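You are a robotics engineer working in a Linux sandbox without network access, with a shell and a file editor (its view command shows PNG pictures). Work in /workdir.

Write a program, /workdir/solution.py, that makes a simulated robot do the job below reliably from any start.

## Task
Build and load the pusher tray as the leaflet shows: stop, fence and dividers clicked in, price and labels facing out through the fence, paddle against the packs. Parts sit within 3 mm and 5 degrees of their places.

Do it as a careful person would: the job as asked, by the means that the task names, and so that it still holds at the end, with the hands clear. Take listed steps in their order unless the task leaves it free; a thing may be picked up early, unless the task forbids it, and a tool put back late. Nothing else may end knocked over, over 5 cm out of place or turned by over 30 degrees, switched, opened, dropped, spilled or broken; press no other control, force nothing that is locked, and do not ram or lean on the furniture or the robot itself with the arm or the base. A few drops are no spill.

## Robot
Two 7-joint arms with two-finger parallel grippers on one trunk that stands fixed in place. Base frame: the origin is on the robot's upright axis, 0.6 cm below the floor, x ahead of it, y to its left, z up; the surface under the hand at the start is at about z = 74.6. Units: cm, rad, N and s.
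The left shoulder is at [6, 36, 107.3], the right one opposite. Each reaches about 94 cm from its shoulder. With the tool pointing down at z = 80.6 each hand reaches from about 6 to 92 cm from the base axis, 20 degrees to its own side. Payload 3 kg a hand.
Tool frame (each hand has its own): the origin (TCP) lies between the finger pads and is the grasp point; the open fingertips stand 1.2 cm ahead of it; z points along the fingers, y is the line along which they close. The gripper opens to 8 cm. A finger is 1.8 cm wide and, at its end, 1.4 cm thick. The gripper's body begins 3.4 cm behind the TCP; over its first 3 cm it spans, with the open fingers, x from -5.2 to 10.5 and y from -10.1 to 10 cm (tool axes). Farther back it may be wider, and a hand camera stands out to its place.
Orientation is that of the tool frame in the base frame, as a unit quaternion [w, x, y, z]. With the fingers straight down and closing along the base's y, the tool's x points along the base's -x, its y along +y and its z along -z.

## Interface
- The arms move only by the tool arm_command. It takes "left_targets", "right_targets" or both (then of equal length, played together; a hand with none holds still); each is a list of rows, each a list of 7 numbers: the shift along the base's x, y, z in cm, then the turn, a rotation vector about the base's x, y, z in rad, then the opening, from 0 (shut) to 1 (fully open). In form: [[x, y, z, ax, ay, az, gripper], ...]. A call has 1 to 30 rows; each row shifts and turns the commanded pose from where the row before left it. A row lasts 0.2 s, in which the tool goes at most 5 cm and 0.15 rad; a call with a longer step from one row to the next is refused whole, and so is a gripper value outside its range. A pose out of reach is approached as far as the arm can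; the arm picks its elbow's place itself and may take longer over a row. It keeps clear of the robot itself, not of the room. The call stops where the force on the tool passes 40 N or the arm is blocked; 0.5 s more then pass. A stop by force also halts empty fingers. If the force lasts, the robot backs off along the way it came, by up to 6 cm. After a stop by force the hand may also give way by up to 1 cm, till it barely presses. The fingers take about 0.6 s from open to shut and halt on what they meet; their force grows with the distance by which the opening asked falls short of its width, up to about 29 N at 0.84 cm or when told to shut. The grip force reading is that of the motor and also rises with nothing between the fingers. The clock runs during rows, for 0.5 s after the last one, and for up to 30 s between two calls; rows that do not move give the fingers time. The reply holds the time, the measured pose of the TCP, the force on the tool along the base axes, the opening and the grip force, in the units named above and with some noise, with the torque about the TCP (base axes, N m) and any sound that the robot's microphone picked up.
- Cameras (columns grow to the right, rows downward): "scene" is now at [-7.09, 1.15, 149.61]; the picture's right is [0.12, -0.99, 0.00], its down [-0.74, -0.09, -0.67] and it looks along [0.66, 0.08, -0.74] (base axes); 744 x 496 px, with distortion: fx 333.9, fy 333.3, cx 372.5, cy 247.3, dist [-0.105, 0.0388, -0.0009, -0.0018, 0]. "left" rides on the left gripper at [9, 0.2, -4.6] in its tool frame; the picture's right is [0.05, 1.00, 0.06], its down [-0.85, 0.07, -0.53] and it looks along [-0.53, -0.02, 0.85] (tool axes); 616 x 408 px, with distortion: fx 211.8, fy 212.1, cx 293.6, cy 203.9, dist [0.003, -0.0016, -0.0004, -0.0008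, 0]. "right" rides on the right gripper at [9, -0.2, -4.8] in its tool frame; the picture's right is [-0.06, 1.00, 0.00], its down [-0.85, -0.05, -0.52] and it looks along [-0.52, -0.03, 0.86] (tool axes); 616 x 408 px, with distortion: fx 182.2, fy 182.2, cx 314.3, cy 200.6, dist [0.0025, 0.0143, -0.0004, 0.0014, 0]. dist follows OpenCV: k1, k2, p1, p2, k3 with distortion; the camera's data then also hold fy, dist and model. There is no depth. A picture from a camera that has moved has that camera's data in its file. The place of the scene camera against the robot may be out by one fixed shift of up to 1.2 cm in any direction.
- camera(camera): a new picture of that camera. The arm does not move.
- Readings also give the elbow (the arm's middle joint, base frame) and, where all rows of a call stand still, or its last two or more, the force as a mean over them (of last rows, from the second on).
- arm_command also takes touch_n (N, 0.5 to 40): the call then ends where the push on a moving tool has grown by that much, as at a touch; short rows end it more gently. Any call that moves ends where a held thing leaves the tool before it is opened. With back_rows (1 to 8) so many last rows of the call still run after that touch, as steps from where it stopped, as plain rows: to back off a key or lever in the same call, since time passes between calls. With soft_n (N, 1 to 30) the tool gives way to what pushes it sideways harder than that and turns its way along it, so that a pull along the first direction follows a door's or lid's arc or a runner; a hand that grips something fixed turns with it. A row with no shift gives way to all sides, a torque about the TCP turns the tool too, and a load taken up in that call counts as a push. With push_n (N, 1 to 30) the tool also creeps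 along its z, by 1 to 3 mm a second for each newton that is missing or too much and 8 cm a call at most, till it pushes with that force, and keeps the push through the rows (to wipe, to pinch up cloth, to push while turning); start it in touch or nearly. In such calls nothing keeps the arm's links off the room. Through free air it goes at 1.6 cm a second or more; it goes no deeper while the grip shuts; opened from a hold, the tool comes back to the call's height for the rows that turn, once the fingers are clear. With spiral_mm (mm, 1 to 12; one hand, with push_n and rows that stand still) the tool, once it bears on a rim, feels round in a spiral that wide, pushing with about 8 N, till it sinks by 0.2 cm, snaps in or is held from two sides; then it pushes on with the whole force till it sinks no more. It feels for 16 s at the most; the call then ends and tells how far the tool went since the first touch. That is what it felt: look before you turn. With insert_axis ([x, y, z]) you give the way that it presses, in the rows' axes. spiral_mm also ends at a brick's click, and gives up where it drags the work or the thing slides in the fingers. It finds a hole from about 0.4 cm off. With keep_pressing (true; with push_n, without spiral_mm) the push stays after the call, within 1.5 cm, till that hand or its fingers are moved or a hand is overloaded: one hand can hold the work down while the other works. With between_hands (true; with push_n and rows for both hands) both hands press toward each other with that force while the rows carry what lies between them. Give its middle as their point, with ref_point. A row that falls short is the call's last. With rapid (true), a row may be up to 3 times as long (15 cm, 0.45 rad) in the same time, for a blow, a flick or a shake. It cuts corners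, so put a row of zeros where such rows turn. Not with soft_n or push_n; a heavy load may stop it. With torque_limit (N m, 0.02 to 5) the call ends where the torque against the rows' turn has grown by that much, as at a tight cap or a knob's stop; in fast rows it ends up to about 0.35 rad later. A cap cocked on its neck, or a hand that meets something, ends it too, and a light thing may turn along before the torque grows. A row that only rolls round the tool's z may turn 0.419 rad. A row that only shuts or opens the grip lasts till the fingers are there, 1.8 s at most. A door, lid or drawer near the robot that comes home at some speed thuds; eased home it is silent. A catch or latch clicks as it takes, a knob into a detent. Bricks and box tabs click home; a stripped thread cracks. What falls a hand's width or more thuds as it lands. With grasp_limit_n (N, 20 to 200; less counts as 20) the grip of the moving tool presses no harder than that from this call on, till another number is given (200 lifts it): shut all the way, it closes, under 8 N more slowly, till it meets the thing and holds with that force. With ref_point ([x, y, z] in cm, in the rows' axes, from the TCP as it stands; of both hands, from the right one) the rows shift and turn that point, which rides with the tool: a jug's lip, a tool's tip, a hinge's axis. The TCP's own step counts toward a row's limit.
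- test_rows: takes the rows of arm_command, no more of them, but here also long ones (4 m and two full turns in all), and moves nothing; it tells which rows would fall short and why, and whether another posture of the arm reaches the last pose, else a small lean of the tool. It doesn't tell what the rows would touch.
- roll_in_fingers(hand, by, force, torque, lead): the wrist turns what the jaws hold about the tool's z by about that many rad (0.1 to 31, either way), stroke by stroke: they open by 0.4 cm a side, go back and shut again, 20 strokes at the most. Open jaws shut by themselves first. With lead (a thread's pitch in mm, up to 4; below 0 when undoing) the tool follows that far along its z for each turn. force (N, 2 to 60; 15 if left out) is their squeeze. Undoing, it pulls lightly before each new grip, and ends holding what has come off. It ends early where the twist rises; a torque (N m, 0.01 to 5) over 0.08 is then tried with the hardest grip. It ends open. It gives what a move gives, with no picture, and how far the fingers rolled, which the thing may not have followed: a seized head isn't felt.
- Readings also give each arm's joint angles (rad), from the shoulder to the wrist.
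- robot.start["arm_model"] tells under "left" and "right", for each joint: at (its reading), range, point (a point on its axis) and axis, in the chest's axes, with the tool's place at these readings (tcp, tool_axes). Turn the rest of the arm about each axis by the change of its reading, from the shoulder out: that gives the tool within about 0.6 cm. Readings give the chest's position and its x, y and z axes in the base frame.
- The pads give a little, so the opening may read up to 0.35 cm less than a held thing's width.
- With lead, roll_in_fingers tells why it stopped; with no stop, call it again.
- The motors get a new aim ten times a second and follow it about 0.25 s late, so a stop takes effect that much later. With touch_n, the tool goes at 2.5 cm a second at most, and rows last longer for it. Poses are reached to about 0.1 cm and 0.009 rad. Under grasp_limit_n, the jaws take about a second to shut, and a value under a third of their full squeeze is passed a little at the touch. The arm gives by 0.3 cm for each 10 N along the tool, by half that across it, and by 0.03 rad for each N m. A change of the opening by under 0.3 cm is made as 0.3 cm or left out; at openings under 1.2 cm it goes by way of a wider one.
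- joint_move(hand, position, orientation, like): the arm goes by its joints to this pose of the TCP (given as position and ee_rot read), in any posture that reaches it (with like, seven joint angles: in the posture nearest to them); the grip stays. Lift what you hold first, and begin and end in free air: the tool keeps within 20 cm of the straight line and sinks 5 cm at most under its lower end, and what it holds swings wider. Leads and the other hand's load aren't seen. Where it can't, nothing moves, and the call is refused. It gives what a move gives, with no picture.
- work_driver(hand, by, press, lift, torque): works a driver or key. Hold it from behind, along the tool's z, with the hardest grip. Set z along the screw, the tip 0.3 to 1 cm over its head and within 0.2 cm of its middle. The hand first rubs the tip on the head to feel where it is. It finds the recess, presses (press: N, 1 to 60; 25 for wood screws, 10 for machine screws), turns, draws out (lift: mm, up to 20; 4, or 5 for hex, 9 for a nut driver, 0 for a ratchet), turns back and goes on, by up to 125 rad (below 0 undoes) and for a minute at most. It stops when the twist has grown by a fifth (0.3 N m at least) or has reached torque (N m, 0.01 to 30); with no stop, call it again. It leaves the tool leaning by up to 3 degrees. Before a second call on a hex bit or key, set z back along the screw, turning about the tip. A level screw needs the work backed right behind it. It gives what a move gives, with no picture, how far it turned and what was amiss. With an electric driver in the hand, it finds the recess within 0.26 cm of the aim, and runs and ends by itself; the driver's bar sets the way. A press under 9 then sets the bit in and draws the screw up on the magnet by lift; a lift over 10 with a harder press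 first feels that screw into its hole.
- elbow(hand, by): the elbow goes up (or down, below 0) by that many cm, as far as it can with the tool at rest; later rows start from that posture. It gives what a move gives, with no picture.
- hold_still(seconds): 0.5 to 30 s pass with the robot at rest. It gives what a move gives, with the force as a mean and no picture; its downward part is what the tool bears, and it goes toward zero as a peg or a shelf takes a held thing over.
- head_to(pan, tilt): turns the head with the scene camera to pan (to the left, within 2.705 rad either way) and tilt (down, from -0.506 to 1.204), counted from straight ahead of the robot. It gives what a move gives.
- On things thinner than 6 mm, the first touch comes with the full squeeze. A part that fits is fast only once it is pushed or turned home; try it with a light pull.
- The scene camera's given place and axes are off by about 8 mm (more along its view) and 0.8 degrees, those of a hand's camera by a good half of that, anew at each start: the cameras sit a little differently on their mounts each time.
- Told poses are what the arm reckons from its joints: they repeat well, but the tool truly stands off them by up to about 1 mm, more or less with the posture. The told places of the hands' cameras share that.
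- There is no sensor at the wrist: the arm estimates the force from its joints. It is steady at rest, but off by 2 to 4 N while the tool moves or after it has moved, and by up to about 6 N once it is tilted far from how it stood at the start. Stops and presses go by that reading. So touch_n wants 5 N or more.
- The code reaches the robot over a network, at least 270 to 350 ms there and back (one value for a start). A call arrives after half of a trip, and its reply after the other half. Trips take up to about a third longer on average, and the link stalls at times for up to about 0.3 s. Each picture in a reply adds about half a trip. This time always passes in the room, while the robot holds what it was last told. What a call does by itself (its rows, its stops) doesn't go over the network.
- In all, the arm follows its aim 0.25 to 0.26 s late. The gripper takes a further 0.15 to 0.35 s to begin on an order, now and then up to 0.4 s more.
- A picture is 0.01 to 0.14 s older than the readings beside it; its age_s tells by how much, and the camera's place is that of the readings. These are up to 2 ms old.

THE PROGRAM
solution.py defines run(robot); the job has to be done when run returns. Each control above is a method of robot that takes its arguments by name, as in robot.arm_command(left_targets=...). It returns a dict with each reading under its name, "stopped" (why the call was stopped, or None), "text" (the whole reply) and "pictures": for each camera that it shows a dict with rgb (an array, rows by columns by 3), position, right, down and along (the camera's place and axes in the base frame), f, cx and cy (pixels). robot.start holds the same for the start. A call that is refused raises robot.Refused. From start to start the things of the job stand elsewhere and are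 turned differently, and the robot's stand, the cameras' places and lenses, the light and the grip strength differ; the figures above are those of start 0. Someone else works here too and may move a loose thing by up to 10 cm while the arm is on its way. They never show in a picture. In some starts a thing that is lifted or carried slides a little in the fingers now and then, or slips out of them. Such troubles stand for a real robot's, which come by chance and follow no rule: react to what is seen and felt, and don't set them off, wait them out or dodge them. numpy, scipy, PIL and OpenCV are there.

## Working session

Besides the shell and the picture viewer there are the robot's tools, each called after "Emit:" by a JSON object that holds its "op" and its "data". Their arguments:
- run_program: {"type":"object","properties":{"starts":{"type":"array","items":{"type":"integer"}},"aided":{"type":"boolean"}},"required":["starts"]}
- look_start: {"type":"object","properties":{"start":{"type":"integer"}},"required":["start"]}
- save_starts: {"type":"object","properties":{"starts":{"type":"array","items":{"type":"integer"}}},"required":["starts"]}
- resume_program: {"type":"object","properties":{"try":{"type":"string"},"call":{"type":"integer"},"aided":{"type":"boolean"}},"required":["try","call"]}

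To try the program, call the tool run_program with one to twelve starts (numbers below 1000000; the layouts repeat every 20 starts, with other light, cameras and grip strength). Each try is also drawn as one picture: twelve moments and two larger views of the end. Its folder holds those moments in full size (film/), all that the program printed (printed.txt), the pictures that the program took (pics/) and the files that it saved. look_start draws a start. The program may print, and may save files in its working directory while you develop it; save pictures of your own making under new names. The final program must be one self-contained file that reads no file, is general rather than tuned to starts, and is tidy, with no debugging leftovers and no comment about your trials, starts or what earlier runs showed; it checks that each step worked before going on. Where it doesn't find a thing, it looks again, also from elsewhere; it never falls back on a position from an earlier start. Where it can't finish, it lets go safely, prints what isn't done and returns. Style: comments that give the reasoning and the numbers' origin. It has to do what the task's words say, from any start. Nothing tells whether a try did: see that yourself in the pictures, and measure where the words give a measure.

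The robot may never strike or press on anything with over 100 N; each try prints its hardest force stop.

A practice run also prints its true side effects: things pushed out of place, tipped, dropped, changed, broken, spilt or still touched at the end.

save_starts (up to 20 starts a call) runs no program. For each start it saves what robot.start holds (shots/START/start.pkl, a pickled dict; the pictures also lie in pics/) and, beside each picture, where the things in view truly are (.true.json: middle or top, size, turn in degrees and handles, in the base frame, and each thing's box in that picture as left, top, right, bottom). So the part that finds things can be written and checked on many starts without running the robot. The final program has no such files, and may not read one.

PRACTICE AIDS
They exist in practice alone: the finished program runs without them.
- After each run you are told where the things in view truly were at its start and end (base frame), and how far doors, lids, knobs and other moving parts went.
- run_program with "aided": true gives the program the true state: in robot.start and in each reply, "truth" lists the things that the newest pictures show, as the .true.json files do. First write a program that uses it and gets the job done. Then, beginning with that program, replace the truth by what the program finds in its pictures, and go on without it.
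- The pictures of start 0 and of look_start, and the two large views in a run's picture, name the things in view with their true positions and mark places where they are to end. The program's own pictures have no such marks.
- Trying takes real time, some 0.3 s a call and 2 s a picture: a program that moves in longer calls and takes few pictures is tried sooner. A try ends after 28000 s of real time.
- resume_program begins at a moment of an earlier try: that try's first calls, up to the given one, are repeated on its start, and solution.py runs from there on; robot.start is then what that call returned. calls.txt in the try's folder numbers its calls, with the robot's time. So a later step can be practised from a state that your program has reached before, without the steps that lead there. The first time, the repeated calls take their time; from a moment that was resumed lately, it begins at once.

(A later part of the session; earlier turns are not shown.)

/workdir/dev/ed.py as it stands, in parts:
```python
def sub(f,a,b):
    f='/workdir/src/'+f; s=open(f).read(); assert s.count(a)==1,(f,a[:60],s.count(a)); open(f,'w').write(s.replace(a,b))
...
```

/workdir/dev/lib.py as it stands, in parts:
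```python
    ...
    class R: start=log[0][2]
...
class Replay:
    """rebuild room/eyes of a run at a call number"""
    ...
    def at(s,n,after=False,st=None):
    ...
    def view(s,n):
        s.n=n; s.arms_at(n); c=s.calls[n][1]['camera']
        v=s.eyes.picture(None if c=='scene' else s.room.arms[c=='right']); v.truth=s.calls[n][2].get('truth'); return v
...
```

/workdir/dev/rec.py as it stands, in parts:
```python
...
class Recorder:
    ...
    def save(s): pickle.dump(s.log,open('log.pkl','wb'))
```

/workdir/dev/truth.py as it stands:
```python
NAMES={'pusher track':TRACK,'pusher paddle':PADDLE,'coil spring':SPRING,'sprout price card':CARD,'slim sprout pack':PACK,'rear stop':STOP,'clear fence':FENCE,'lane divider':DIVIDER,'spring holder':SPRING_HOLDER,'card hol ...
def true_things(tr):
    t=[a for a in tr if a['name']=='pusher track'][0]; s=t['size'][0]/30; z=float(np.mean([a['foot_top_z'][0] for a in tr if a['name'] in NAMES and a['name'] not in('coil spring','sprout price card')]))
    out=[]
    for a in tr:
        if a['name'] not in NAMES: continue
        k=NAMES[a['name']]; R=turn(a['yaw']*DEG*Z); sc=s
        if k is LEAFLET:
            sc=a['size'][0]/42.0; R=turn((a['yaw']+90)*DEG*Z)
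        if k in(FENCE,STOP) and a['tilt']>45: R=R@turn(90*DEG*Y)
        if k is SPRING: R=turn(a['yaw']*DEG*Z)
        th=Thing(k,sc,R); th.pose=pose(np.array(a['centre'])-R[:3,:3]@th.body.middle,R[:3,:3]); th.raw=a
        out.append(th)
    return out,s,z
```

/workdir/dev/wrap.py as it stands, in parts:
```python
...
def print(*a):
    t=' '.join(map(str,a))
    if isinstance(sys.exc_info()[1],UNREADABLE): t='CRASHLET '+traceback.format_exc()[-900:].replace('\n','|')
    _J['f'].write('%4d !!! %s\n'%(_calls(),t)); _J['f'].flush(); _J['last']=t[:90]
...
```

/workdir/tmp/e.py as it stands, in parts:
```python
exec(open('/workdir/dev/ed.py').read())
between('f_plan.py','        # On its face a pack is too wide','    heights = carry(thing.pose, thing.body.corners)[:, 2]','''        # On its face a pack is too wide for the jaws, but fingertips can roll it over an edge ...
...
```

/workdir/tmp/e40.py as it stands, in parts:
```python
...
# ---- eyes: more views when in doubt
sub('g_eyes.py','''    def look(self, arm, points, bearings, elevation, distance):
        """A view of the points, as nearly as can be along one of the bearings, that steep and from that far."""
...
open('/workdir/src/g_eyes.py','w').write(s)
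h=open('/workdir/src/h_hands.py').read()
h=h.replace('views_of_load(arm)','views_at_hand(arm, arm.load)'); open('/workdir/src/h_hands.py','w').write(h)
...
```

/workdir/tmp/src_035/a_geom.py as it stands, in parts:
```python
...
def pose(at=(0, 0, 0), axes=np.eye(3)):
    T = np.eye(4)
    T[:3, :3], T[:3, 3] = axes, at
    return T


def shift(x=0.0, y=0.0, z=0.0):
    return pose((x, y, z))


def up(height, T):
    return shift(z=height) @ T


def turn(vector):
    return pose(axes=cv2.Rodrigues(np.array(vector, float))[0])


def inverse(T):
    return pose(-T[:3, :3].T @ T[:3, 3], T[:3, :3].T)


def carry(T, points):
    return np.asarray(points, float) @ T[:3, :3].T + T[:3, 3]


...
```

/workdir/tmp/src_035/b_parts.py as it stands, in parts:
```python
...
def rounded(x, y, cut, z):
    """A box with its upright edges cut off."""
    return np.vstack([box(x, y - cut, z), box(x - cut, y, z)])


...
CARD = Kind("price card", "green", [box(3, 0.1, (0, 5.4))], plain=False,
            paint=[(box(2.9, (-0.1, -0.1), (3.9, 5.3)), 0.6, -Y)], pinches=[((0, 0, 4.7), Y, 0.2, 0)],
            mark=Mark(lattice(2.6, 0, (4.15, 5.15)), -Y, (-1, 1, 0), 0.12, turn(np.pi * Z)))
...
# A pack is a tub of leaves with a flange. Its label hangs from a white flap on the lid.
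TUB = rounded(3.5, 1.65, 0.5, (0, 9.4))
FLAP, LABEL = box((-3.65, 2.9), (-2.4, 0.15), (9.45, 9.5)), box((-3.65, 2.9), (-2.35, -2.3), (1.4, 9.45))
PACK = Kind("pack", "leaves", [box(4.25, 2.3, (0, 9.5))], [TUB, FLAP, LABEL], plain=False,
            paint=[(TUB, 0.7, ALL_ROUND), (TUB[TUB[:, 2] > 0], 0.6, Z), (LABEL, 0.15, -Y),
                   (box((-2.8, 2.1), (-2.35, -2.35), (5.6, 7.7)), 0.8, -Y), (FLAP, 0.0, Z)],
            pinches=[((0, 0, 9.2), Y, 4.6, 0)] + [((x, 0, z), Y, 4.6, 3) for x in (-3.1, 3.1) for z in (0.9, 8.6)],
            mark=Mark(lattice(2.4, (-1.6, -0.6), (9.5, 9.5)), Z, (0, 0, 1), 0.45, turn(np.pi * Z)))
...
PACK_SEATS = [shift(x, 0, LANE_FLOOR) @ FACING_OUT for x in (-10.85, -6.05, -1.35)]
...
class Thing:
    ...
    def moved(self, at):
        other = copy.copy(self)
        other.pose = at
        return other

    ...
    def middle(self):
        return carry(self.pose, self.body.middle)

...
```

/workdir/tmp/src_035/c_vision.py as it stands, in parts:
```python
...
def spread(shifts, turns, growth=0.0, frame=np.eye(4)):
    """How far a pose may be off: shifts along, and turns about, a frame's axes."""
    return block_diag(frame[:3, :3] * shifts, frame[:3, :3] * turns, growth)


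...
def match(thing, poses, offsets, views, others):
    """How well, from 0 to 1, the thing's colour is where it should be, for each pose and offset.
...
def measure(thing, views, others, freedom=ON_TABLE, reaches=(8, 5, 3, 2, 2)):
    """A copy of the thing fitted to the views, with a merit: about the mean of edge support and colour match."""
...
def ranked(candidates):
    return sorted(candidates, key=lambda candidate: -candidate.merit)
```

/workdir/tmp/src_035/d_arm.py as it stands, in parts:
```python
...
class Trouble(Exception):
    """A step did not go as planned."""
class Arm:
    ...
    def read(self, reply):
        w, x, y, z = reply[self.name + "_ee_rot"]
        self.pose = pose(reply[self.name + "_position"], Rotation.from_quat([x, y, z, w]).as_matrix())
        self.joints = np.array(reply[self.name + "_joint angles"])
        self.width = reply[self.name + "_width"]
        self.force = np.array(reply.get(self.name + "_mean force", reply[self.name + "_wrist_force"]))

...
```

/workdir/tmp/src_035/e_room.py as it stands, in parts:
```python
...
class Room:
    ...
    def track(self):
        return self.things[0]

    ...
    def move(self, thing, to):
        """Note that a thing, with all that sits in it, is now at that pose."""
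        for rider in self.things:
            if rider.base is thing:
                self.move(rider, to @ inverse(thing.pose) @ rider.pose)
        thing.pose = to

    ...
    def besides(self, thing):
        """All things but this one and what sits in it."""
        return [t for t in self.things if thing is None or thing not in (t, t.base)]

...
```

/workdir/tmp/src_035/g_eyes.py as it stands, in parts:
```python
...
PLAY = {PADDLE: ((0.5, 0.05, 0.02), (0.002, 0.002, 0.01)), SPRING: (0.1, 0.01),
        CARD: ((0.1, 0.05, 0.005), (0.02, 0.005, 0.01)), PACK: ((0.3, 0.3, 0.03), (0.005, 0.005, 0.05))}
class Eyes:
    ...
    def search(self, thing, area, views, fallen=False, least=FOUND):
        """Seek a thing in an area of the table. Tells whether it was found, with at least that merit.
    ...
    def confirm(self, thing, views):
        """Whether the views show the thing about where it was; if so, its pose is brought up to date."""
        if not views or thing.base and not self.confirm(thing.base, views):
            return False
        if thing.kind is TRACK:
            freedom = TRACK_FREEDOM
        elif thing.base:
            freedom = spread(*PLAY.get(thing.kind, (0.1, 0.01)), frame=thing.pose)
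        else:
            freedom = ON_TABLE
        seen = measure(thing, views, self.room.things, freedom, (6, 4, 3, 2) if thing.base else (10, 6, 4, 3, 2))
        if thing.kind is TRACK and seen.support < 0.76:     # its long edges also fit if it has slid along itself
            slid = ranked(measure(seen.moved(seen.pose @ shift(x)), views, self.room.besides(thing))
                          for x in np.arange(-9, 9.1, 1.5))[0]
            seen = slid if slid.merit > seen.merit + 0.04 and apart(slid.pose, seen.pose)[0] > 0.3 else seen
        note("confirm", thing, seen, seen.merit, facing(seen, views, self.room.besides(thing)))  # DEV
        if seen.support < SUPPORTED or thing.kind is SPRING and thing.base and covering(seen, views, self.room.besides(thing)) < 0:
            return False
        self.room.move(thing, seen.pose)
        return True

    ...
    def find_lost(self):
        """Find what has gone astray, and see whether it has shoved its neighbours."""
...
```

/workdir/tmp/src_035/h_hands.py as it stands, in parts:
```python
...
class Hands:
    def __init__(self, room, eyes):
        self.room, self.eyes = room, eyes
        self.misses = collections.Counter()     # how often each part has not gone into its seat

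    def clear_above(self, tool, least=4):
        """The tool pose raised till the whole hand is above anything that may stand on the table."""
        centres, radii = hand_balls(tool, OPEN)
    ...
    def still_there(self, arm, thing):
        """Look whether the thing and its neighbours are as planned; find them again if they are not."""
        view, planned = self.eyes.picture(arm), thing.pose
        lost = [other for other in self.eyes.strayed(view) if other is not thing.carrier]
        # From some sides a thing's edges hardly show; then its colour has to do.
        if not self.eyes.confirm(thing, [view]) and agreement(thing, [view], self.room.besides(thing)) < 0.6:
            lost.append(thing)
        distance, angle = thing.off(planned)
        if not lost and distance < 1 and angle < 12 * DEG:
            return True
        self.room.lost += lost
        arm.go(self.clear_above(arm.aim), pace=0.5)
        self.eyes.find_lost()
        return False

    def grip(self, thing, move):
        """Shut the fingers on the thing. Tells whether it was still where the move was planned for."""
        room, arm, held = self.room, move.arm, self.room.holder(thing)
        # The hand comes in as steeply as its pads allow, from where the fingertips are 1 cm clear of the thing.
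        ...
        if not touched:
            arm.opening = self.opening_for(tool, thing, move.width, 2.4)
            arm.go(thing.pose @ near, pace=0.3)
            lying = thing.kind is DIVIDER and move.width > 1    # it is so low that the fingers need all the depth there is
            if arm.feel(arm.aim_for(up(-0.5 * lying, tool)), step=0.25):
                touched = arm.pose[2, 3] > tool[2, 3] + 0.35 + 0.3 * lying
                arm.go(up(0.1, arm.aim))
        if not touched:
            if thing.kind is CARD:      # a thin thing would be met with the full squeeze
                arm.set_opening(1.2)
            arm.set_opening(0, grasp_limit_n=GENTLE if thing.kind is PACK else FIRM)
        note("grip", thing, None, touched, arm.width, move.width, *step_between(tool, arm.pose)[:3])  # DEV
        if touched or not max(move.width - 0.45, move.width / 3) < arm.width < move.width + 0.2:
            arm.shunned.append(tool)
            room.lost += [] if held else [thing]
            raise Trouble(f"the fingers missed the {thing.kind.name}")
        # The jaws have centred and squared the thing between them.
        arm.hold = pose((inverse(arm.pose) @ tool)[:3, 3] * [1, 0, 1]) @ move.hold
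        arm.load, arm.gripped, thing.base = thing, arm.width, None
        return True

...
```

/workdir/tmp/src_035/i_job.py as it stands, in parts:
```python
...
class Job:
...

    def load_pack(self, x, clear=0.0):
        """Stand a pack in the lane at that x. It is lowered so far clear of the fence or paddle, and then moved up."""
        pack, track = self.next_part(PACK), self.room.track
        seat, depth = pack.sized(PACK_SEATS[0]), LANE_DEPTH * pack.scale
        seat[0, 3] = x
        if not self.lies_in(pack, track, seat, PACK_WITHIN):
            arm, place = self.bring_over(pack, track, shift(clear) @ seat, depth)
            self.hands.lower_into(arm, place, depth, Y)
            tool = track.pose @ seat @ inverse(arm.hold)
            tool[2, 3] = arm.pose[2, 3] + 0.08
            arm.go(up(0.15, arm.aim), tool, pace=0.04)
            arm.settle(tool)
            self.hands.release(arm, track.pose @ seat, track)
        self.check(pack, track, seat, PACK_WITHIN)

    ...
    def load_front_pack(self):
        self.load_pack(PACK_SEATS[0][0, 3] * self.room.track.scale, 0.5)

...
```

```bash
cd /workdir && cat > tmp/t45.py <<'E'
exec(open('/workdir/dev/lib.py').read())
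from multiprocessing import Pool
OFF=[(0,0),(0,.6),(0,-.6),(.4,0),(-.4,0)]
ST=[(0,0),(0,.5),(0,-.5),(.35,0),(-.35,0)]
def one(d):
    r=Replay(d); out=[]
    for x in r.states:
        if x[2]!='check': continue
        n=x[1]; R=r.at(n,False,x); th=R.things[x[3]]
        if th.kind is not PACK: continue
        ks=[]; k=n
        while r.calls[k][0]=='camera' and len(ks)<2 and r.calls[k][1] not in [r.calls[j][1] for j in ks]: ks.append(k); k-=1
        views=[r.view(k) for k in ks]; good=th.pose.copy(); T=R.track.pose.copy()
        for off in OFF:
            for s in ST:
                st=th.moved(pose(T[:3,:3]@(*np.add(off,s),0))@good)
                m=measure(st,views,R.besides(th),spread(*PLAY[PACK],frame=st.pose),(6,4,3,2)); e=T[:3,:3].T@(m.middle-carry(good,th.body.middle))
                out.append((m.support,m.merit,*e[:2],any(y[2]=='STEP inspect' and y[1]<n for y in r.states)))
    return out
with Pool(2) as p: O=np.array(sum(p.map(one,sorted(sum([glob.glob('/workdir/runs/%s_*'%k) for k in('018','033','036')],[]))),[]),float).reshape(-1,5,5,5)
np.save('/workdir/tmp/t45.npy',O)
E
OMP_NUM_THREADS=1 python tmp/t45.py; python - <<'E'
import numpy as np; np.set_printoptions(precision=2,suppress=True)
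O=np.load('/workdir/tmp/t45.npy')
for insp in(0,1):
  o=O[O[:,0,0,4]==insp]
  for key in(0,1):
    for b in(0,.01,.03):
        k=(o[...,key]+[b,0,0,0,0]).argmax(axis=2); e=np.take_along_axis(np.linalg.norm(o[...,2:4],axis=3),k[...,None],2)[...,0]
        print(insp,key,b,(e>[.2,.3,.3,.2,.2]).mean(axis=0))
E
```

```text
0 0 0 [0. 0. 0. 0. 0.]
0 0 0.01 [0.   0.   0.02 0.   0.  ]
0 0 0.03 [0.   0.   0.02 0.   0.  ]
0 1 0 [0. 0. 0. 0. 0.]
0 1 0.01 [0.   0.   0.   0.   0.02]
0 1 0.03 [0.   0.   0.   0.   0.02]
1 0 0 [0.02 0.03 0.03 0.03 0.02]
1 0 0.01 [0.02 0.05 0.03 0.03 0.02]
1 0 0.03 [0.02 0.05 0.05 0.03 0.02]
1 1 0 [0.02 0.03 0.03 0.03 0.02]
1 1 0.01 [0.02 0.05 0.03 0.03 0.02]
1 1 0.03 [0.   0.06 0.1  0.03 0.02]
```

```bash
cd /workdir && python - <<'E'
exec(open('dev/ed.py').read())
sub('g_eyes.py',"""        seen = measure(thing, views, self.room.things, freedom, (6, 4, 3, 2) if thing.base else (10, 6, 4, 3, 2))
""","""        # A pack's label, tub and flange have edges some millimetres apart, on any of which a fit can catch.
        offsets = [(0, 0)] + [(0.5, 0), (-0.5, 0), (0, 0.35), (0, -0.35)] * (thing.kind is PACK)
        seen = ranked(measure(thing.moved(thing.pose @ shift(*offset)), views, self.room.besides(thing), freedom,
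                              (6, 4, 3, 2) if thing.base else (10, 6, 4, 3, 2)) for offset in offsets)[0]
""")
sub('h_hands.py',"""            lost.append(thing)
        distance, angle = thing.off(planned)
""","""            lost.append(thing)
        lost = {other: other.pose for other in lost
                if all(np.linalg.norm(view.eye - eye) > 5 for eye in self.false_alarms[other])}
        distance, angle = thing.off(planned)
""")
sub('h_hands.py',"""        self.eyes.find_lost()
        return False
""","""        self.eyes.find_lost()
        for other, before in lost.items():
            if other.off(before)[0] < 1:
                self.false_alarms[other].append(view.eye)
        return False
""")
sub('h_hands.py',"""into its seat

""","""into its seat
        self.false_alarms = collections.defaultdict(list)   # from where each thing seemed gone, and was not

""")
E
grep -n "def besides" -A3 src/e_room.py; grep -n "def moved" -A6 src/b_parts.py; grep -n "^def ranked" -A4 src/c_vision.py
python - <<'E'
import re,collections
L=[l.split() for l in open('/workdir/runs/035_start204/calls.txt')]
s=''.join({'arm_command':'a','joint_move':'J','camera':'c','test_rows':'t','head_to':'h'}.get(l[3],'?') for l in L)
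import difflib
# cycles begin with the two looks before the grip
idx=[m.start() for m in re.finditer('cac',s) if m.start()>150]
cyc=[];p=0
for i in idx:
    if i-p>=12: cyc.append(i);p=i
c=collections.defaultdict(list)
for a,b in zip(cyc,cyc[1:]): c[s[a:b]].append((L[a][0],round(float(L[b][1])-float(L[a][1]))))
for k,v in c.items(): print(k,len(v),v[:2])
print(set(len(l) for l in L))
E
cat runs/035_start204/printed.txt | head -3; python dev/near.py 036:204 fence 163 165
```

```text
53:    def besides(self, thing):
54-        """All things but this one and what sits in it."""
55-        return [t for t in self.things if thing is None or thing not in (t, t.base)]
56-
152:    def moved(self, at):
153-        other = copy.copy(self)
154-        other.pose = at
155-        return other
156-
157-    def sized(self, T):
158-        """A pose given for the nominal kit, for this kit."""
426:def ranked(candidates):
427-    return sorted(candidates, key=lambda candidate: -candidate.merit)
cacaaaaJtaJccaaaaaaaaaaaaccJJJJt 1 [('159', 58)]
cacaJJaJcJcJcJcJJJJt 1 [('191', 54)]
cacaJJJcJcJcJcJJJJt 98 [('211', 53), ('230', 51)]
{4}
Trouble: the paddle has slipped out of the fingers
Trouble: could not get hold of the fence
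Trouble: could not get hold of the fence
163 [41.3, 28.2, 75.4] [1.3, 8.6, 4.7] 120.0 90 [74.7, 76.0] 74.78
165 [41.3, 28.2, 75.4] [1.3, 8.6, 4.7] 120.0 90 [74.7, 76.0] 74.78
```

View /workdir/tmp/m.png

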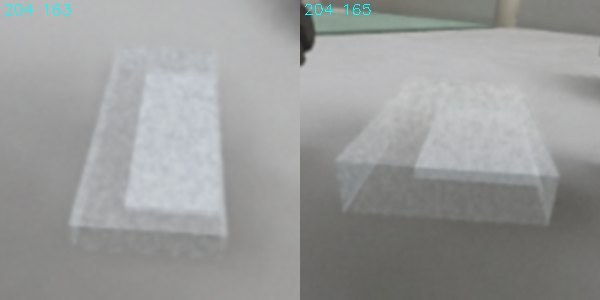

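```bash
cd /workdir && python - <<'E'
exec(open('dev/ed.py').read())
sub('g_eyes.py',"""        seen = ranked(measure(thing.moved(thing.pose @ shift(*offset)), views, self.room.besides(thing), freedom,
                              (6, 4, 3, 2) if thing.base else (10, 6, 4, 3, 2)) for offset in offsets)[0]
""","""        others, reaches = [t for t in self.room.things if t is not thing], (6, 4, 3, 2) if thing.base else (10, 6, 4, 3, 2)
        seen = ranked(measure(thing.moved(thing.pose @ shift(*by)), views, others, freedom, reaches) for by in offsets)[0]
""")
for d in('035','036'):
    L=[l.split() for l in open('/workdir/runs/%s_start204/calls.txt'%d)]
    print(' '.join((l[0]+':' if int(l[0])%10==0 else '')+{'arm_command':'a','joint_move':'J','camera':'c','test_rows':'t','head_to':'h'}.get(l[3],'?')+('%.0f'%(float(l[1])-float(p[1])) if l[3][0] in 'aj' else '') for p,l in zip(L[46:],L[47:190 if d=='035' else 125])))
E
sed -n '/STEP fit_paddle/,/STEP fit_spring/p' runs/036_start204/notes.txt | grep -v "confirm  track" | sed 's/  */ /g' | cut -c1-100 | head -24; sed -n '/def take_in/,/^    def settle/p' src/d_arm.py
```

```text
J2 t 50:c a2 c a2 a3 a1 a2 a1 a2 J2 60:c J3 c J2 J2 c J3 c J23 t 70:c a2 c a2 a3 a2 a2 a2 J4 a2 80:t J4 c c a7 a2 a1 a1 a1 a1 90:a1 a3 a2 a1 a1 a1 J5 J3 J6 t 100:c a2 a3 a2 a2 a1 J6 a1 t a2 110:J3 J2 c c a6 a2 a2 a2 a2 a1 120:a1 a1 J2 J3 a4 J3 t J4 J2 c 130:c J3 J3 a5 a3 J3 J2 c c a4 140:c c a3 c c a2 c c a2 a1 150:J3 J2 a1 c J2 J2 J3 J2 t c 160:a5 c a2 a3 a2 a2 J2 t a2 J4 170:c c a3 a2 a1 a1 a1 a1 a1 a4 180:a2 a1 a1 a2 c c J6 J3 J3 J3 190:t
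J3 t 50:c a2 c a2 a3 a1 a2 a2 J4 a2 60:t J4 c c a6 a2 a1 a1 a1 a1 70:a1 a3 a2 a2 a1 a1 J4 J3 J6 t 80:c a2 a3 a2 a2 a1 J6 a1 t a2 90:J3 J2 c c a5 a2 a2 a2 a2 a1 100:a1 a1 J3 J2 a4 J4 t J3 J3 c 110:c J4 J3 a5 a3 J3 J2 c c a4 120:c c a3 c c a2
 46 87 STEP fit_paddle 56.29
 46 87 plan paddle 0.51 1.00 1.00 0.00
 49 122 confirm paddle sup 0.72 moved 0.11 1.0 err(-0.00 0.05 0.02|1 t0) 0.85 0.00
 51 125 confirm paddle sup 0.73 moved 0.03 0.1 err(-0.01 0.03 -0.00|0 t0) 0.84 0.00
 54 132 grip paddle 0.00 0.43 0.43 0.05 -0.03 -0.04
 61 145 weigh paddle sup 0.75 moved 0.04 0.2 err(0.03 0.02 -0.03|0 t0) 0.75 0.45 2.00
 61 145 load paddle sup 0.74 moved 0.02 0.2 err(0.03 0.02 -0.06|0 t0) 0.75 0.73
 70 163 lower paddle 0.00 0.02 -0.01 -0.06 1.00
 73 168 reach paddle 6.77
 73 168 plan pack 0.22 -1.00 1.00 0.00
 77 180 confirm pack sup 0.65 moved 0.03 0.8 err(0.07 0.10 0.08|0 t0) 0.72 0.74
 80 188 grip pack 0.00 4.91 4.94 0.07 -0.01 0.02
 89 205 weigh pack sup 0.61 moved 0.13 0.7 err(-0.01 0.10 -0.02|1 t0) 0.61 0.54 2.00
 89 205 load pack sup 0.62 moved 0.14 0.8 err(-0.01 0.11 -0.01|1 t0) 0.61 0.00
 94 219 down pack -0.04
 105 241 confirm paddle sup 0.75 moved 0.02 0.1 err(0.05 0.04 0.04|0 t0) 0.87 0.00
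 113 261 confirm paddle sup 0.51 moved 0.04 0.6 err(0.01 0.12 0.04|0 t0) 0.74 0.00
 113 261 pushed paddle 2.50 6.45 0.10 1.20 -1.00
 116 266 confirm paddle sup 0.55 moved 0.10 0.5 err(0.07 0.03 0.02|1 t0) 0.76 0.00
 116 266 pushed paddle 4.00 2.50 -1.20 -0.20 -0.70
 119 270 confirm paddle sup 0.65 moved 0.06 0.2 err(0.04 0.11 0.00|0 t0) 0.81 0.00
 119 270 pushed paddle 2.20 0.27 -1.00 0.90 -0.90
 122 272 confirm paddle sup 0.66 moved 0.01 0.1 err(0.03 0.14 -0.01|0 t0) 0.81 0.00
 122 272 pushed paddle 0.27 0.03 -1.60 1.20 -0.60
    def take_in(self, reply):
        """Note the reply to a move. Tells why the move stopped early, if it did."""
        self.listen(reply)
        if reply["stopped"]:
            self.aim = self.pose
            if "left the tool" in reply["stopped"]:     # the fingers are still closing on nothing
                self.listen(self.robot.hold_still(seconds=1.5))
        return reply["stopped"]

    def go(self, *poses, pace=1.0, **options):
        """Move through the poses at that share of full speed. Tells why it stopped early, if it did."""
        rows = self.rows(poses, pace)
        for first in range(0, len(rows), ROWS):
            stopped = self.take_in(self.robot.arm_command(**{self.name + "_targets": rows[first:first + ROWS]}, **options))
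            if stopped:
                return stopped
        self.aim = poses[-1]
        return None

    def swing(self, postures, goal):
        """Move by the joints through the postures, the last being the goal's. Tells why it stopped early, if it did.

        Rows would leave the posture to the arm, whose shoulder then drifts till it turns over.
        """
        for posture, tool in zip(postures, [*self.forward(postures)[0][:-1], goal]):
            orientation = np.roll(Rotation.from_matrix(tool[:3, :3]).as_quat(), 1)
            try:
                stopped = self.take_in(self.robot.joint_move(hand=self.name, position=tool[:3, 3].tolist(),
                                                             orientation=orientation.tolist(), like=posture.tolist()))
            except self.robot.Refused:
                note("refused", None, None, *tool[:3, 3])  # DEV
                stopped = self.go(*self.forward(np.linspace(self.joints, posture, 9))[0][1:-1], tool, pace=0.6)
            if stopped:
                return stopped
            self.aim = tool
        return None

    def set_opening(self, opening, **options):
        self.opening = opening
        return self.go(self.aim, **options)

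    def aim_for(self, goal):
        """What to command for that goal, given how far the tool now stands off its aim."""
        return stepped(self.aim, step_between(self.pose, goal))

    def settle(self, goal, within=0.03):
```

```bash
cd /workdir && cat > solution.py <<'E'
def run(robot):
    print(robot.start.get("stopped"))
E
```

```text
(no output)
```

Emit:
{"op": "resume_program", "data": {"try": "035_start204", "call": 158}}

```text
start 204: the program ran to its end; ended at 344 s after 0 calls; force stops 1, the hardest at 89 N; side effects: none; picture: runs/037_start204/film.png
truly, at the start (base frame, cm): pusher track middle [57.0, -1.7, 75.8], turned -113.0 degrees; pusher paddle middle [69.8, 35.4, 78.6], turned 55.0 degrees; coil spring middle [48.3, -28.0, 76.9], turned 88.0 degrees; sprout price card middle [37.5, -23.7, 78.1], turned -110.0 degrees; slim sprout pack middle [74.9, 21.2, 79.8], turned 179.0 degrees; slim sprout pack middle [55.4, 23.2, 79.8], turned -138.0 degrees; slim sprout pack middle [62.1, -24.8, 79.8], turned -67.0 degrees; rear stop middle [48.2, -40.6, 75.6], turned -165.0 degrees; clear fence middle [41.3, 28.2, 75.4], turned 120.0 degrees; lane divider middle [36.8, 3.3, 77.6], turned -94.0 degrees; lane divider middle [43.7, 4.1, 77.6], turned -96.0 degrees; spring holder middle [48.3, -28.0, 75.6], turned -92.0 degrees; card holder middle [37.4, -23.7, 75.6], turned -110.0 degrees; leaflet middle [81.3, -9.0, 88.6], turned -92.0 degrees
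truly, at the end (base frame, cm): pusher track middle [57.0, -1.7, 75.8], turned -113.0 degrees; pusher paddle middle [55.5, -5.1, 79.9], turned -113.0 degrees; coil spring middle [48.3, -28.0, 76.9], turned 88.0 degrees; sprout price card middle [37.5, -23.7, 78.1], turned -110.0 degrees; slim sprout pack middle [74.9, 21.2, 79.8], turned 179.0 degrees; slim sprout pack middle [55.4, 23.2, 79.8], turned -138.0 degrees; slim sprout pack middle [68.7, -35.2, 79.8], turned 149.0 degrees; rear stop middle [48.2, -40.6, 75.6], turned -165.0 degrees; clear fence middle [41.3, 28.2, 75.4], turned 120.0 degrees; lane divider middle [36.8, 3.3, 77.6], turned -94.0 degrees; lane divider middle [43.7, 4.1, 77.6], turned -96.0 degrees; spring holder middle [48.3, -28.0, 75.6], turned -92.0 degrees; card holder middle [37.4, -23.7, 75.6], turned -110.0 degrees; leaflet middle [81.3, -9.0, 88.6], turned -92.0 degrees
None
```

Emit:
{"op": "resume_program", "data": {"try": "035_start204", "call": 55}}

```text
start 204: the program ran to its end; ended at 131 s after 0 calls; force stops 1, the hardest at 89 N; side effects: pt paddle is still touched; picture: runs/038_start204/film.png
truly, at the start (base frame, cm): pusher track middle [57.0, -1.7, 75.8], turned -113.0 degrees; pusher paddle middle [69.8, 35.4, 78.6], turned 55.0 degrees; coil spring middle [48.3, -28.0, 76.9], turned 88.0 degrees; sprout price card middle [37.5, -23.7, 78.1], turned -110.0 degrees; slim sprout pack middle [74.9, 21.2, 79.8], turned 179.0 degrees; slim sprout pack middle [55.4, 23.2, 79.8], turned -138.0 degrees; slim sprout pack middle [62.1, -24.8, 79.8], turned -67.0 degrees; rear stop middle [48.2, -40.6, 75.6], turned -165.0 degrees; clear fence middle [41.3, 28.2, 75.4], turned 120.0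 degrees; lane divider middle [36.8, 3.3, 77.6], turned -94.0 degrees; lane divider middle [43.7, 4.1, 77.6], turned -96.0 degrees; spring holder middle [48.3, -28.0, 75.6], turned -92.0 degrees; card holder middle [37.4, -23.7, 75.6], turned -110.0 degrees; leaflet middle [81.3, -9.0, 88.6], turned -92.0 degrees
truly, at the end (base frame, cm): pusher track middle [57.0, -1.7, 75.8], turned -113.0 degrees; pusher paddle middle [69.6, 35.5, 78.6], turned 55.0 degrees; coil spring middle [48.3, -28.0, 76.9], turned 88.0 degrees; sprout price card middle [37.5, -23.7, 78.1], turned -110.0 degrees; slim sprout pack middle [74.9, 21.2, 79.8], turned 179.0 degrees; slim sprout pack middle [55.4, 23.2, 79.8], turned -138.0 degrees; slim sprout pack middle [62.1, -24.8, 79.8], turned -67.0 degrees; rear stop middle [48.2, -40.6, 75.6], turned -165.0 degrees; clear fence middle [41.3, 28.2, 75.4], turned 120.0 degrees; lane divider middle [36.8, 3.3, 77.6], turned -94.0 degrees; lane divider middle [43.7, 4.1, 77.6], turned -96.0 degrees; leaflet middle [81.3, -9.0, 88.6], turned -92.0 degrees
stopped in row 1 (left hand): the force on the tool passed its limit at 89 N (the readings are from after the stop); the commanded pose is now the measured one
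```

```bash
cd /workdir && cat > tmp/t46.py <<'E'
import glob,pickle,re,sys,numpy as np,collections
W=collections.defaultdict(list)
for d in sorted(glob.glob('/workdir/runs/'+sys.argv[1]+'_start*')):
    try: log=pickle.load(open(d+'/log.pkl','rb')); N=open(d+'/notes.txt').read().splitlines()
    except: continue
    C=[l for l in log if l[0]!='test_rows']
    for i,(n,kw,r) in enumerate(C):
        s=r.get('stopped') or ''
        if 'passed its limit' in s:
            nx=next((l for l in N if int(l.split()[0])>=i),'')
            if 'nudged' not in nx and ' t ' not in nx: print(d.split('/')[-1],i,n,re.search(r'at (\d+) N',s).group(1),' '.join(nx.split()[:9]))
    for l in N:
        m=re.match(r'\s*(\d+)\s+\d+ grip\s+(\D+?)\s+0.00',l)
        if m:
            n,kw,r=C[int(m.group(1))]; h='left' if 'left_targets' in kw else 'right'; p=C[int(m.group(1))-1][2]
            W[m.group(2)].append((np.linalg.norm(np.subtract(r[h+'_wrist_force'],p[h+'_wrist_force'])),r[h+'_grip_force']))
for k,v in W.items(): v=np.array(v); print(k,len(v),np.percentile(v[:,0],[50,90,100]).round(1),np.percentile(v[:,1],[0,50,100]).round(0))
E
python tmp/t46.py '0*'
```

```text
012_start10 366 arm_command 40 366 708 pressed divider 0.00 -1.30 -1.40 4.40 0.03
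020_start6 5 arm_command 40 5 695 touch 0.04 0.06 0.02
022_start6 5 arm_command 40 5 695 touch 0.07 0.01 0.05
033_start2 674 arm_command 43 676 1630 grip pack 0.00 0.00 4.50 0.08 -0.04
033_start7 591 arm_command 40 593 1337 touch 0.04 -0.01 0.14
paddle 67 [0.9 2.  2.6] [28. 37. 45.]
spring 56 [0.3 1.3 2.1] [28. 37. 45.]
fence 107 [0.3 1.3 2.8] [28. 37. 45.]
stop 78 [0.2 1.7 3.5] [28. 37. 45.]
price card 41 [0.3 0.7 5.7] [28. 37. 45.]
divider 96 [0.4 1.6 3.9] [28. 37. 45.]
pack 164 [0.4 1.3 5.2] [ 3. 18. 30.]
card holder 11 [0.8 1.5 2.2] [29. 37. 37.]
```

```bash
cd /workdir && python - <<'E'
exec(open('dev/ed.py').read())
sub('h_hands.py',"""            if thing.kind is CARD:      # a thin thing would be met with the full squeeze
""","""            if move.width < 0.7:        # a thin thing is met with the full squeeze, so the jaws get no run-up
""")
sub('i_job.py',"""    def load_pack(self, x, clear=0.0):
        \"\"\"Stand a pack in the lane at that x. It is lowered so far clear of the fence or paddle, and then moved up.\"\"\"
""","""    def load_pack(self, x, clear=0.0, beyond=0.0):
        \"\"\"Stand a pack in the lane at x. It is lowered at x + clear, off the fence or paddle, and moved to x + beyond.\"\"\"
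""")
sub('i_job.py',"tool = track.pose @ seat @ inverse(arm.hold)\n            tool[2","tool = track.pose @ shift(beyond) @ seat @ inverse(arm.hold)\n            tool[2")
sub('i_job.py',"""        self.load_pack(PACK_SEATS[0][0, 3] * self.room.track.scale, 0.5)""","""        # The light track yields, so 2 mm too far bring the pack up to the fence whatever the cameras' error.
        self.load_pack(PACK_SEATS[0][0, 3] * self.room.track.scale, 0.5, -0.2)""")
E
for a in "036:205 495 750" "033:2 602 700" "033:3 755 860"; do sh dev/n.sh $a | grep "search\|grip\|plan" | cut -c1-90; echo; done; C=5 S=240 python dev/near.py 036:205 pack 644 647 036:205 pack 665 667 033:2 pack 625 625  033:3 pack 768 769 033:3 pack 833 834
```

```text
 508 1035 search pack sup 0.54 mer 0.76 err(0.06 -0.02 0.01|16 t0) 
 508 1035 plan pack 0.28 -1.00 1.00 0.00
 513 1077 grip pack 0.00 5.04 4.67 0.03 0.01 0.03
 525 1096 search pack sup 0.63 mer 0.79 err(-0.05 0.10 0.03|0 t0) 
 525 1096 plan pack 0.28 -1.00 1.00 0.00
 530 1130 grip pack 0.00 4.64 4.67 0.06 0.00 -0.00
 546 1158 search pack sup 0.66 mer 0.82 err(0.01 0.02 0.04|90 t90) 
 546 1158 plan pack 0.25 -1.00 1.00 0.00
 552 1194 grip pack 0.00 4.75 4.67 0.02 -0.01 0.01
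 582 1245 plan pack 0.33 1.00 1.00 0.00
 589 1265 grip pack 0.00 4.64 4.67 0.09 0.00 0.00
 642 1365 search pack sup 0.40 mer 0.67 err(0.19 0.17 0.10|179 t93) 
 642 1365 plan pack 5.24 -1.00 1.00 0.00
 650 1414 grip pack 0.00 4.14 4.67 0.03 0.01 0.03
 662 1434 search pack sup 0.39 mer 0.69 err(0.41 0.30 0.08|178 t93) 
 662 1434 plan pack 4.70 -1.00 1.00 0.00
 670 1482 grip pack 0.00 4.10 4.67 -0.05 -0.07 0.07
 682 1502 search pack sup 0.44 mer 0.70 err(0.36 0.14 0.10|179 t93) 
 682 1502 plan pack 4.65 -1.00 1.00 0.00
 690 1550 grip pack 0.00 4.14 4.67 0.01 -0.04 0.04
 702 1569 search pack sup 0.43 mer 0.69 err(0.31 0.06 0.12|179 t93) 
 702 1569 plan pack 4.19 -1.00 1.00 0.00
 710 1618 grip pack 0.00 4.21 4.67 -0.05 -0.03 0.02
 722 1637 search pack sup 0.41 mer 0.61 err(0.25 0.13 0.11|180 t93) 
 722 1637 plan pack 7.41 -1.00 0.00 0.00
 730 1686 grip pack 0.00 4.21 4.67 -0.00 -0.07 0.08
 742 1705 search pack sup 0.45 mer 0.63 err(0.24 -0.07 0.09|90 t93) 
 742 1705 plan pack 6.64 -1.00 0.00 0.00
 749 1751 grip pack 0.00 4.72 4.67 0.02 0.07 0.06

 617 1396 search pack sup 0.47 mer 0.65 err(-0.06 -1.70 -1.16|88 t63) 
 617 1396 plan pack 8.01 -1.00 1.00 0.00
 628 1449 grip pack 1.00 7.01 4.50 -0.03 -0.05 1.08
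 639 1466 search pack sup 0.53 mer 0.70 err(-0.38 -1.19 -1.04|96 t64) 
 639 1466 plan pack 10.89 -1.00 1.00 0.00
 652 1521 search pack sup 0.50 mer 0.69 err(-0.19 -1.72 -1.30|89 t64) 
 652 1521 plan pack 8.75 -1.00 1.00 0.00
 661 1570 grip pack 1.00 7.00 4.50 -0.04 -0.05 2.04
 671 1585 search pack sup 0.46 mer 0.68 err(-0.69 -0.91 -1.77|91 t64) 
 671 1585 plan pack 9.40 -1.00 1.00 0.00
 676 1630 grip pack 0.00 0.00 4.50 0.08 -0.04 0.01
 687 1650 search pack sup 0.65 mer 0.80 err(0.03 0.02 -0.02|66 t65) 
 687 1650 plan pack 2.41 -1.00 1.00 0.00
 692 1698 grip pack 0.00 4.51 4.50 0.02 0.18 0.01

 765 1659 plan pack 6.28 1.00 0.00 0.00
 772 1685 grip pack 0.00 4.40 4.92 0.01 0.03 -0.01
 784 1705 search pack sup 0.53 mer 0.70 err(-0.04 0.39 0.23|90 t93) 
 784 1705 plan pack 6.29 1.00 0.00 0.00
 789 1751 grip pack 0.00 4.46 4.92 0.01 0.00 -0.01
 800 1767 search pack sup 0.53 mer 0.72 err(-0.04 0.25 0.23|90 t93) 
 800 1767 plan pack 6.83 1.00 0.00 0.00
 806 1814 grip pack 0.00 4.53 4.92 0.00 0.03 0.02
 827 1872 plan pack 0.63 -1.00 1.00 0.00
 832 1886 plan pack 0.63 -1.00 1.00 0.00
 837 1899 grip pack 0.00 4.31 4.92 -0.00 -0.13 -0.04
 852 1926 search pack sup 0.60 mer 0.68 err(-0.07 0.08 0.04|180 t180) 
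 852 1926 plan pack 17.67 -1.00 0.00 0.00

645 [52.2, -52.5, 77.5] [8.6, 4.7, 9.7] -70.0 93 [73.0, 82.0] 73.27
647 [52.2, -52.5, 77.5] [8.6, 4.7, 9.7] -70.0 93 [73.0, 82.0] 73.27
665 [52.3, -52.5, 77.5] [8.6, 4.7, 9.7] -71.0 93 [73.0, 82.0] 73.27
667 [52.3, -52.5, 77.5] [8.6, 4.7, 9.7] -71.0 93 [73.0, 82.0] 73.27
769 [87.2, 31.4, 79.0] [9.1, 4.9, 10.2] 30.0 93 [74.3, 83.8] 74.69
834 [50.7, 2.8, 79.7] [9.1, 4.9, 10.2] -30.0 180 [74.6, 84.8] 74.69
```

View /workdir/tmp/m.png

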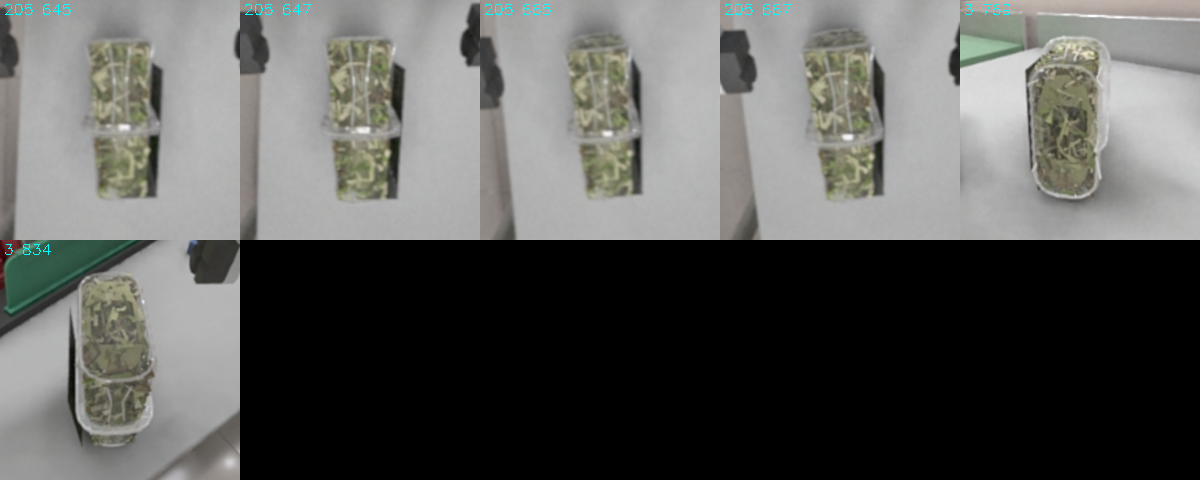

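```bash
cd /workdir && python - <<'E'
exec(open('dev/ed.py').read())
sub('h_hands.py',"""        if touched or not max(move.width - 0.45, move.width / 3) < arm.width < move.width + 0.2:
""","""        taper = PACK_TAPER * (thing.kind is PACK)
        if touched or not max(move.width - taper - 0.45, move.width / 3) < arm.width < move.width + 0.2:
""")
sub('h_hands.py',"""        # The jaws have centred and squared""","""        if taper and (arm.width < move.width - taper / 2) != (move.grasp[2, 3] < thing.body.middle[2]):
            thing.pose = thing.pose @ shift(z=thing.body.high[2]) @ turn(np.pi * Y)     # its ends look much alike
            raise Trouble("by its width, the pack lies the other way up")
        # The jaws have centred and squared""")
sub('b_parts.py',"""TUB = rounded(""","""PACK_TAPER = 0.5    # it is so much thinner at its foot than at its top
TUB = rounded(""")
E
sh dev/build.sh; sed -i 's/LIMIT *= *2200/LIMIT=3000/' dev/rec.py; grep -n "LIMIT" dev/rec.py; sh dev/build.sh
```

```text
2:LIMIT=3000
16:            if r.get('time',0)>LIMIT: raise KeyError('dev time limit')
```

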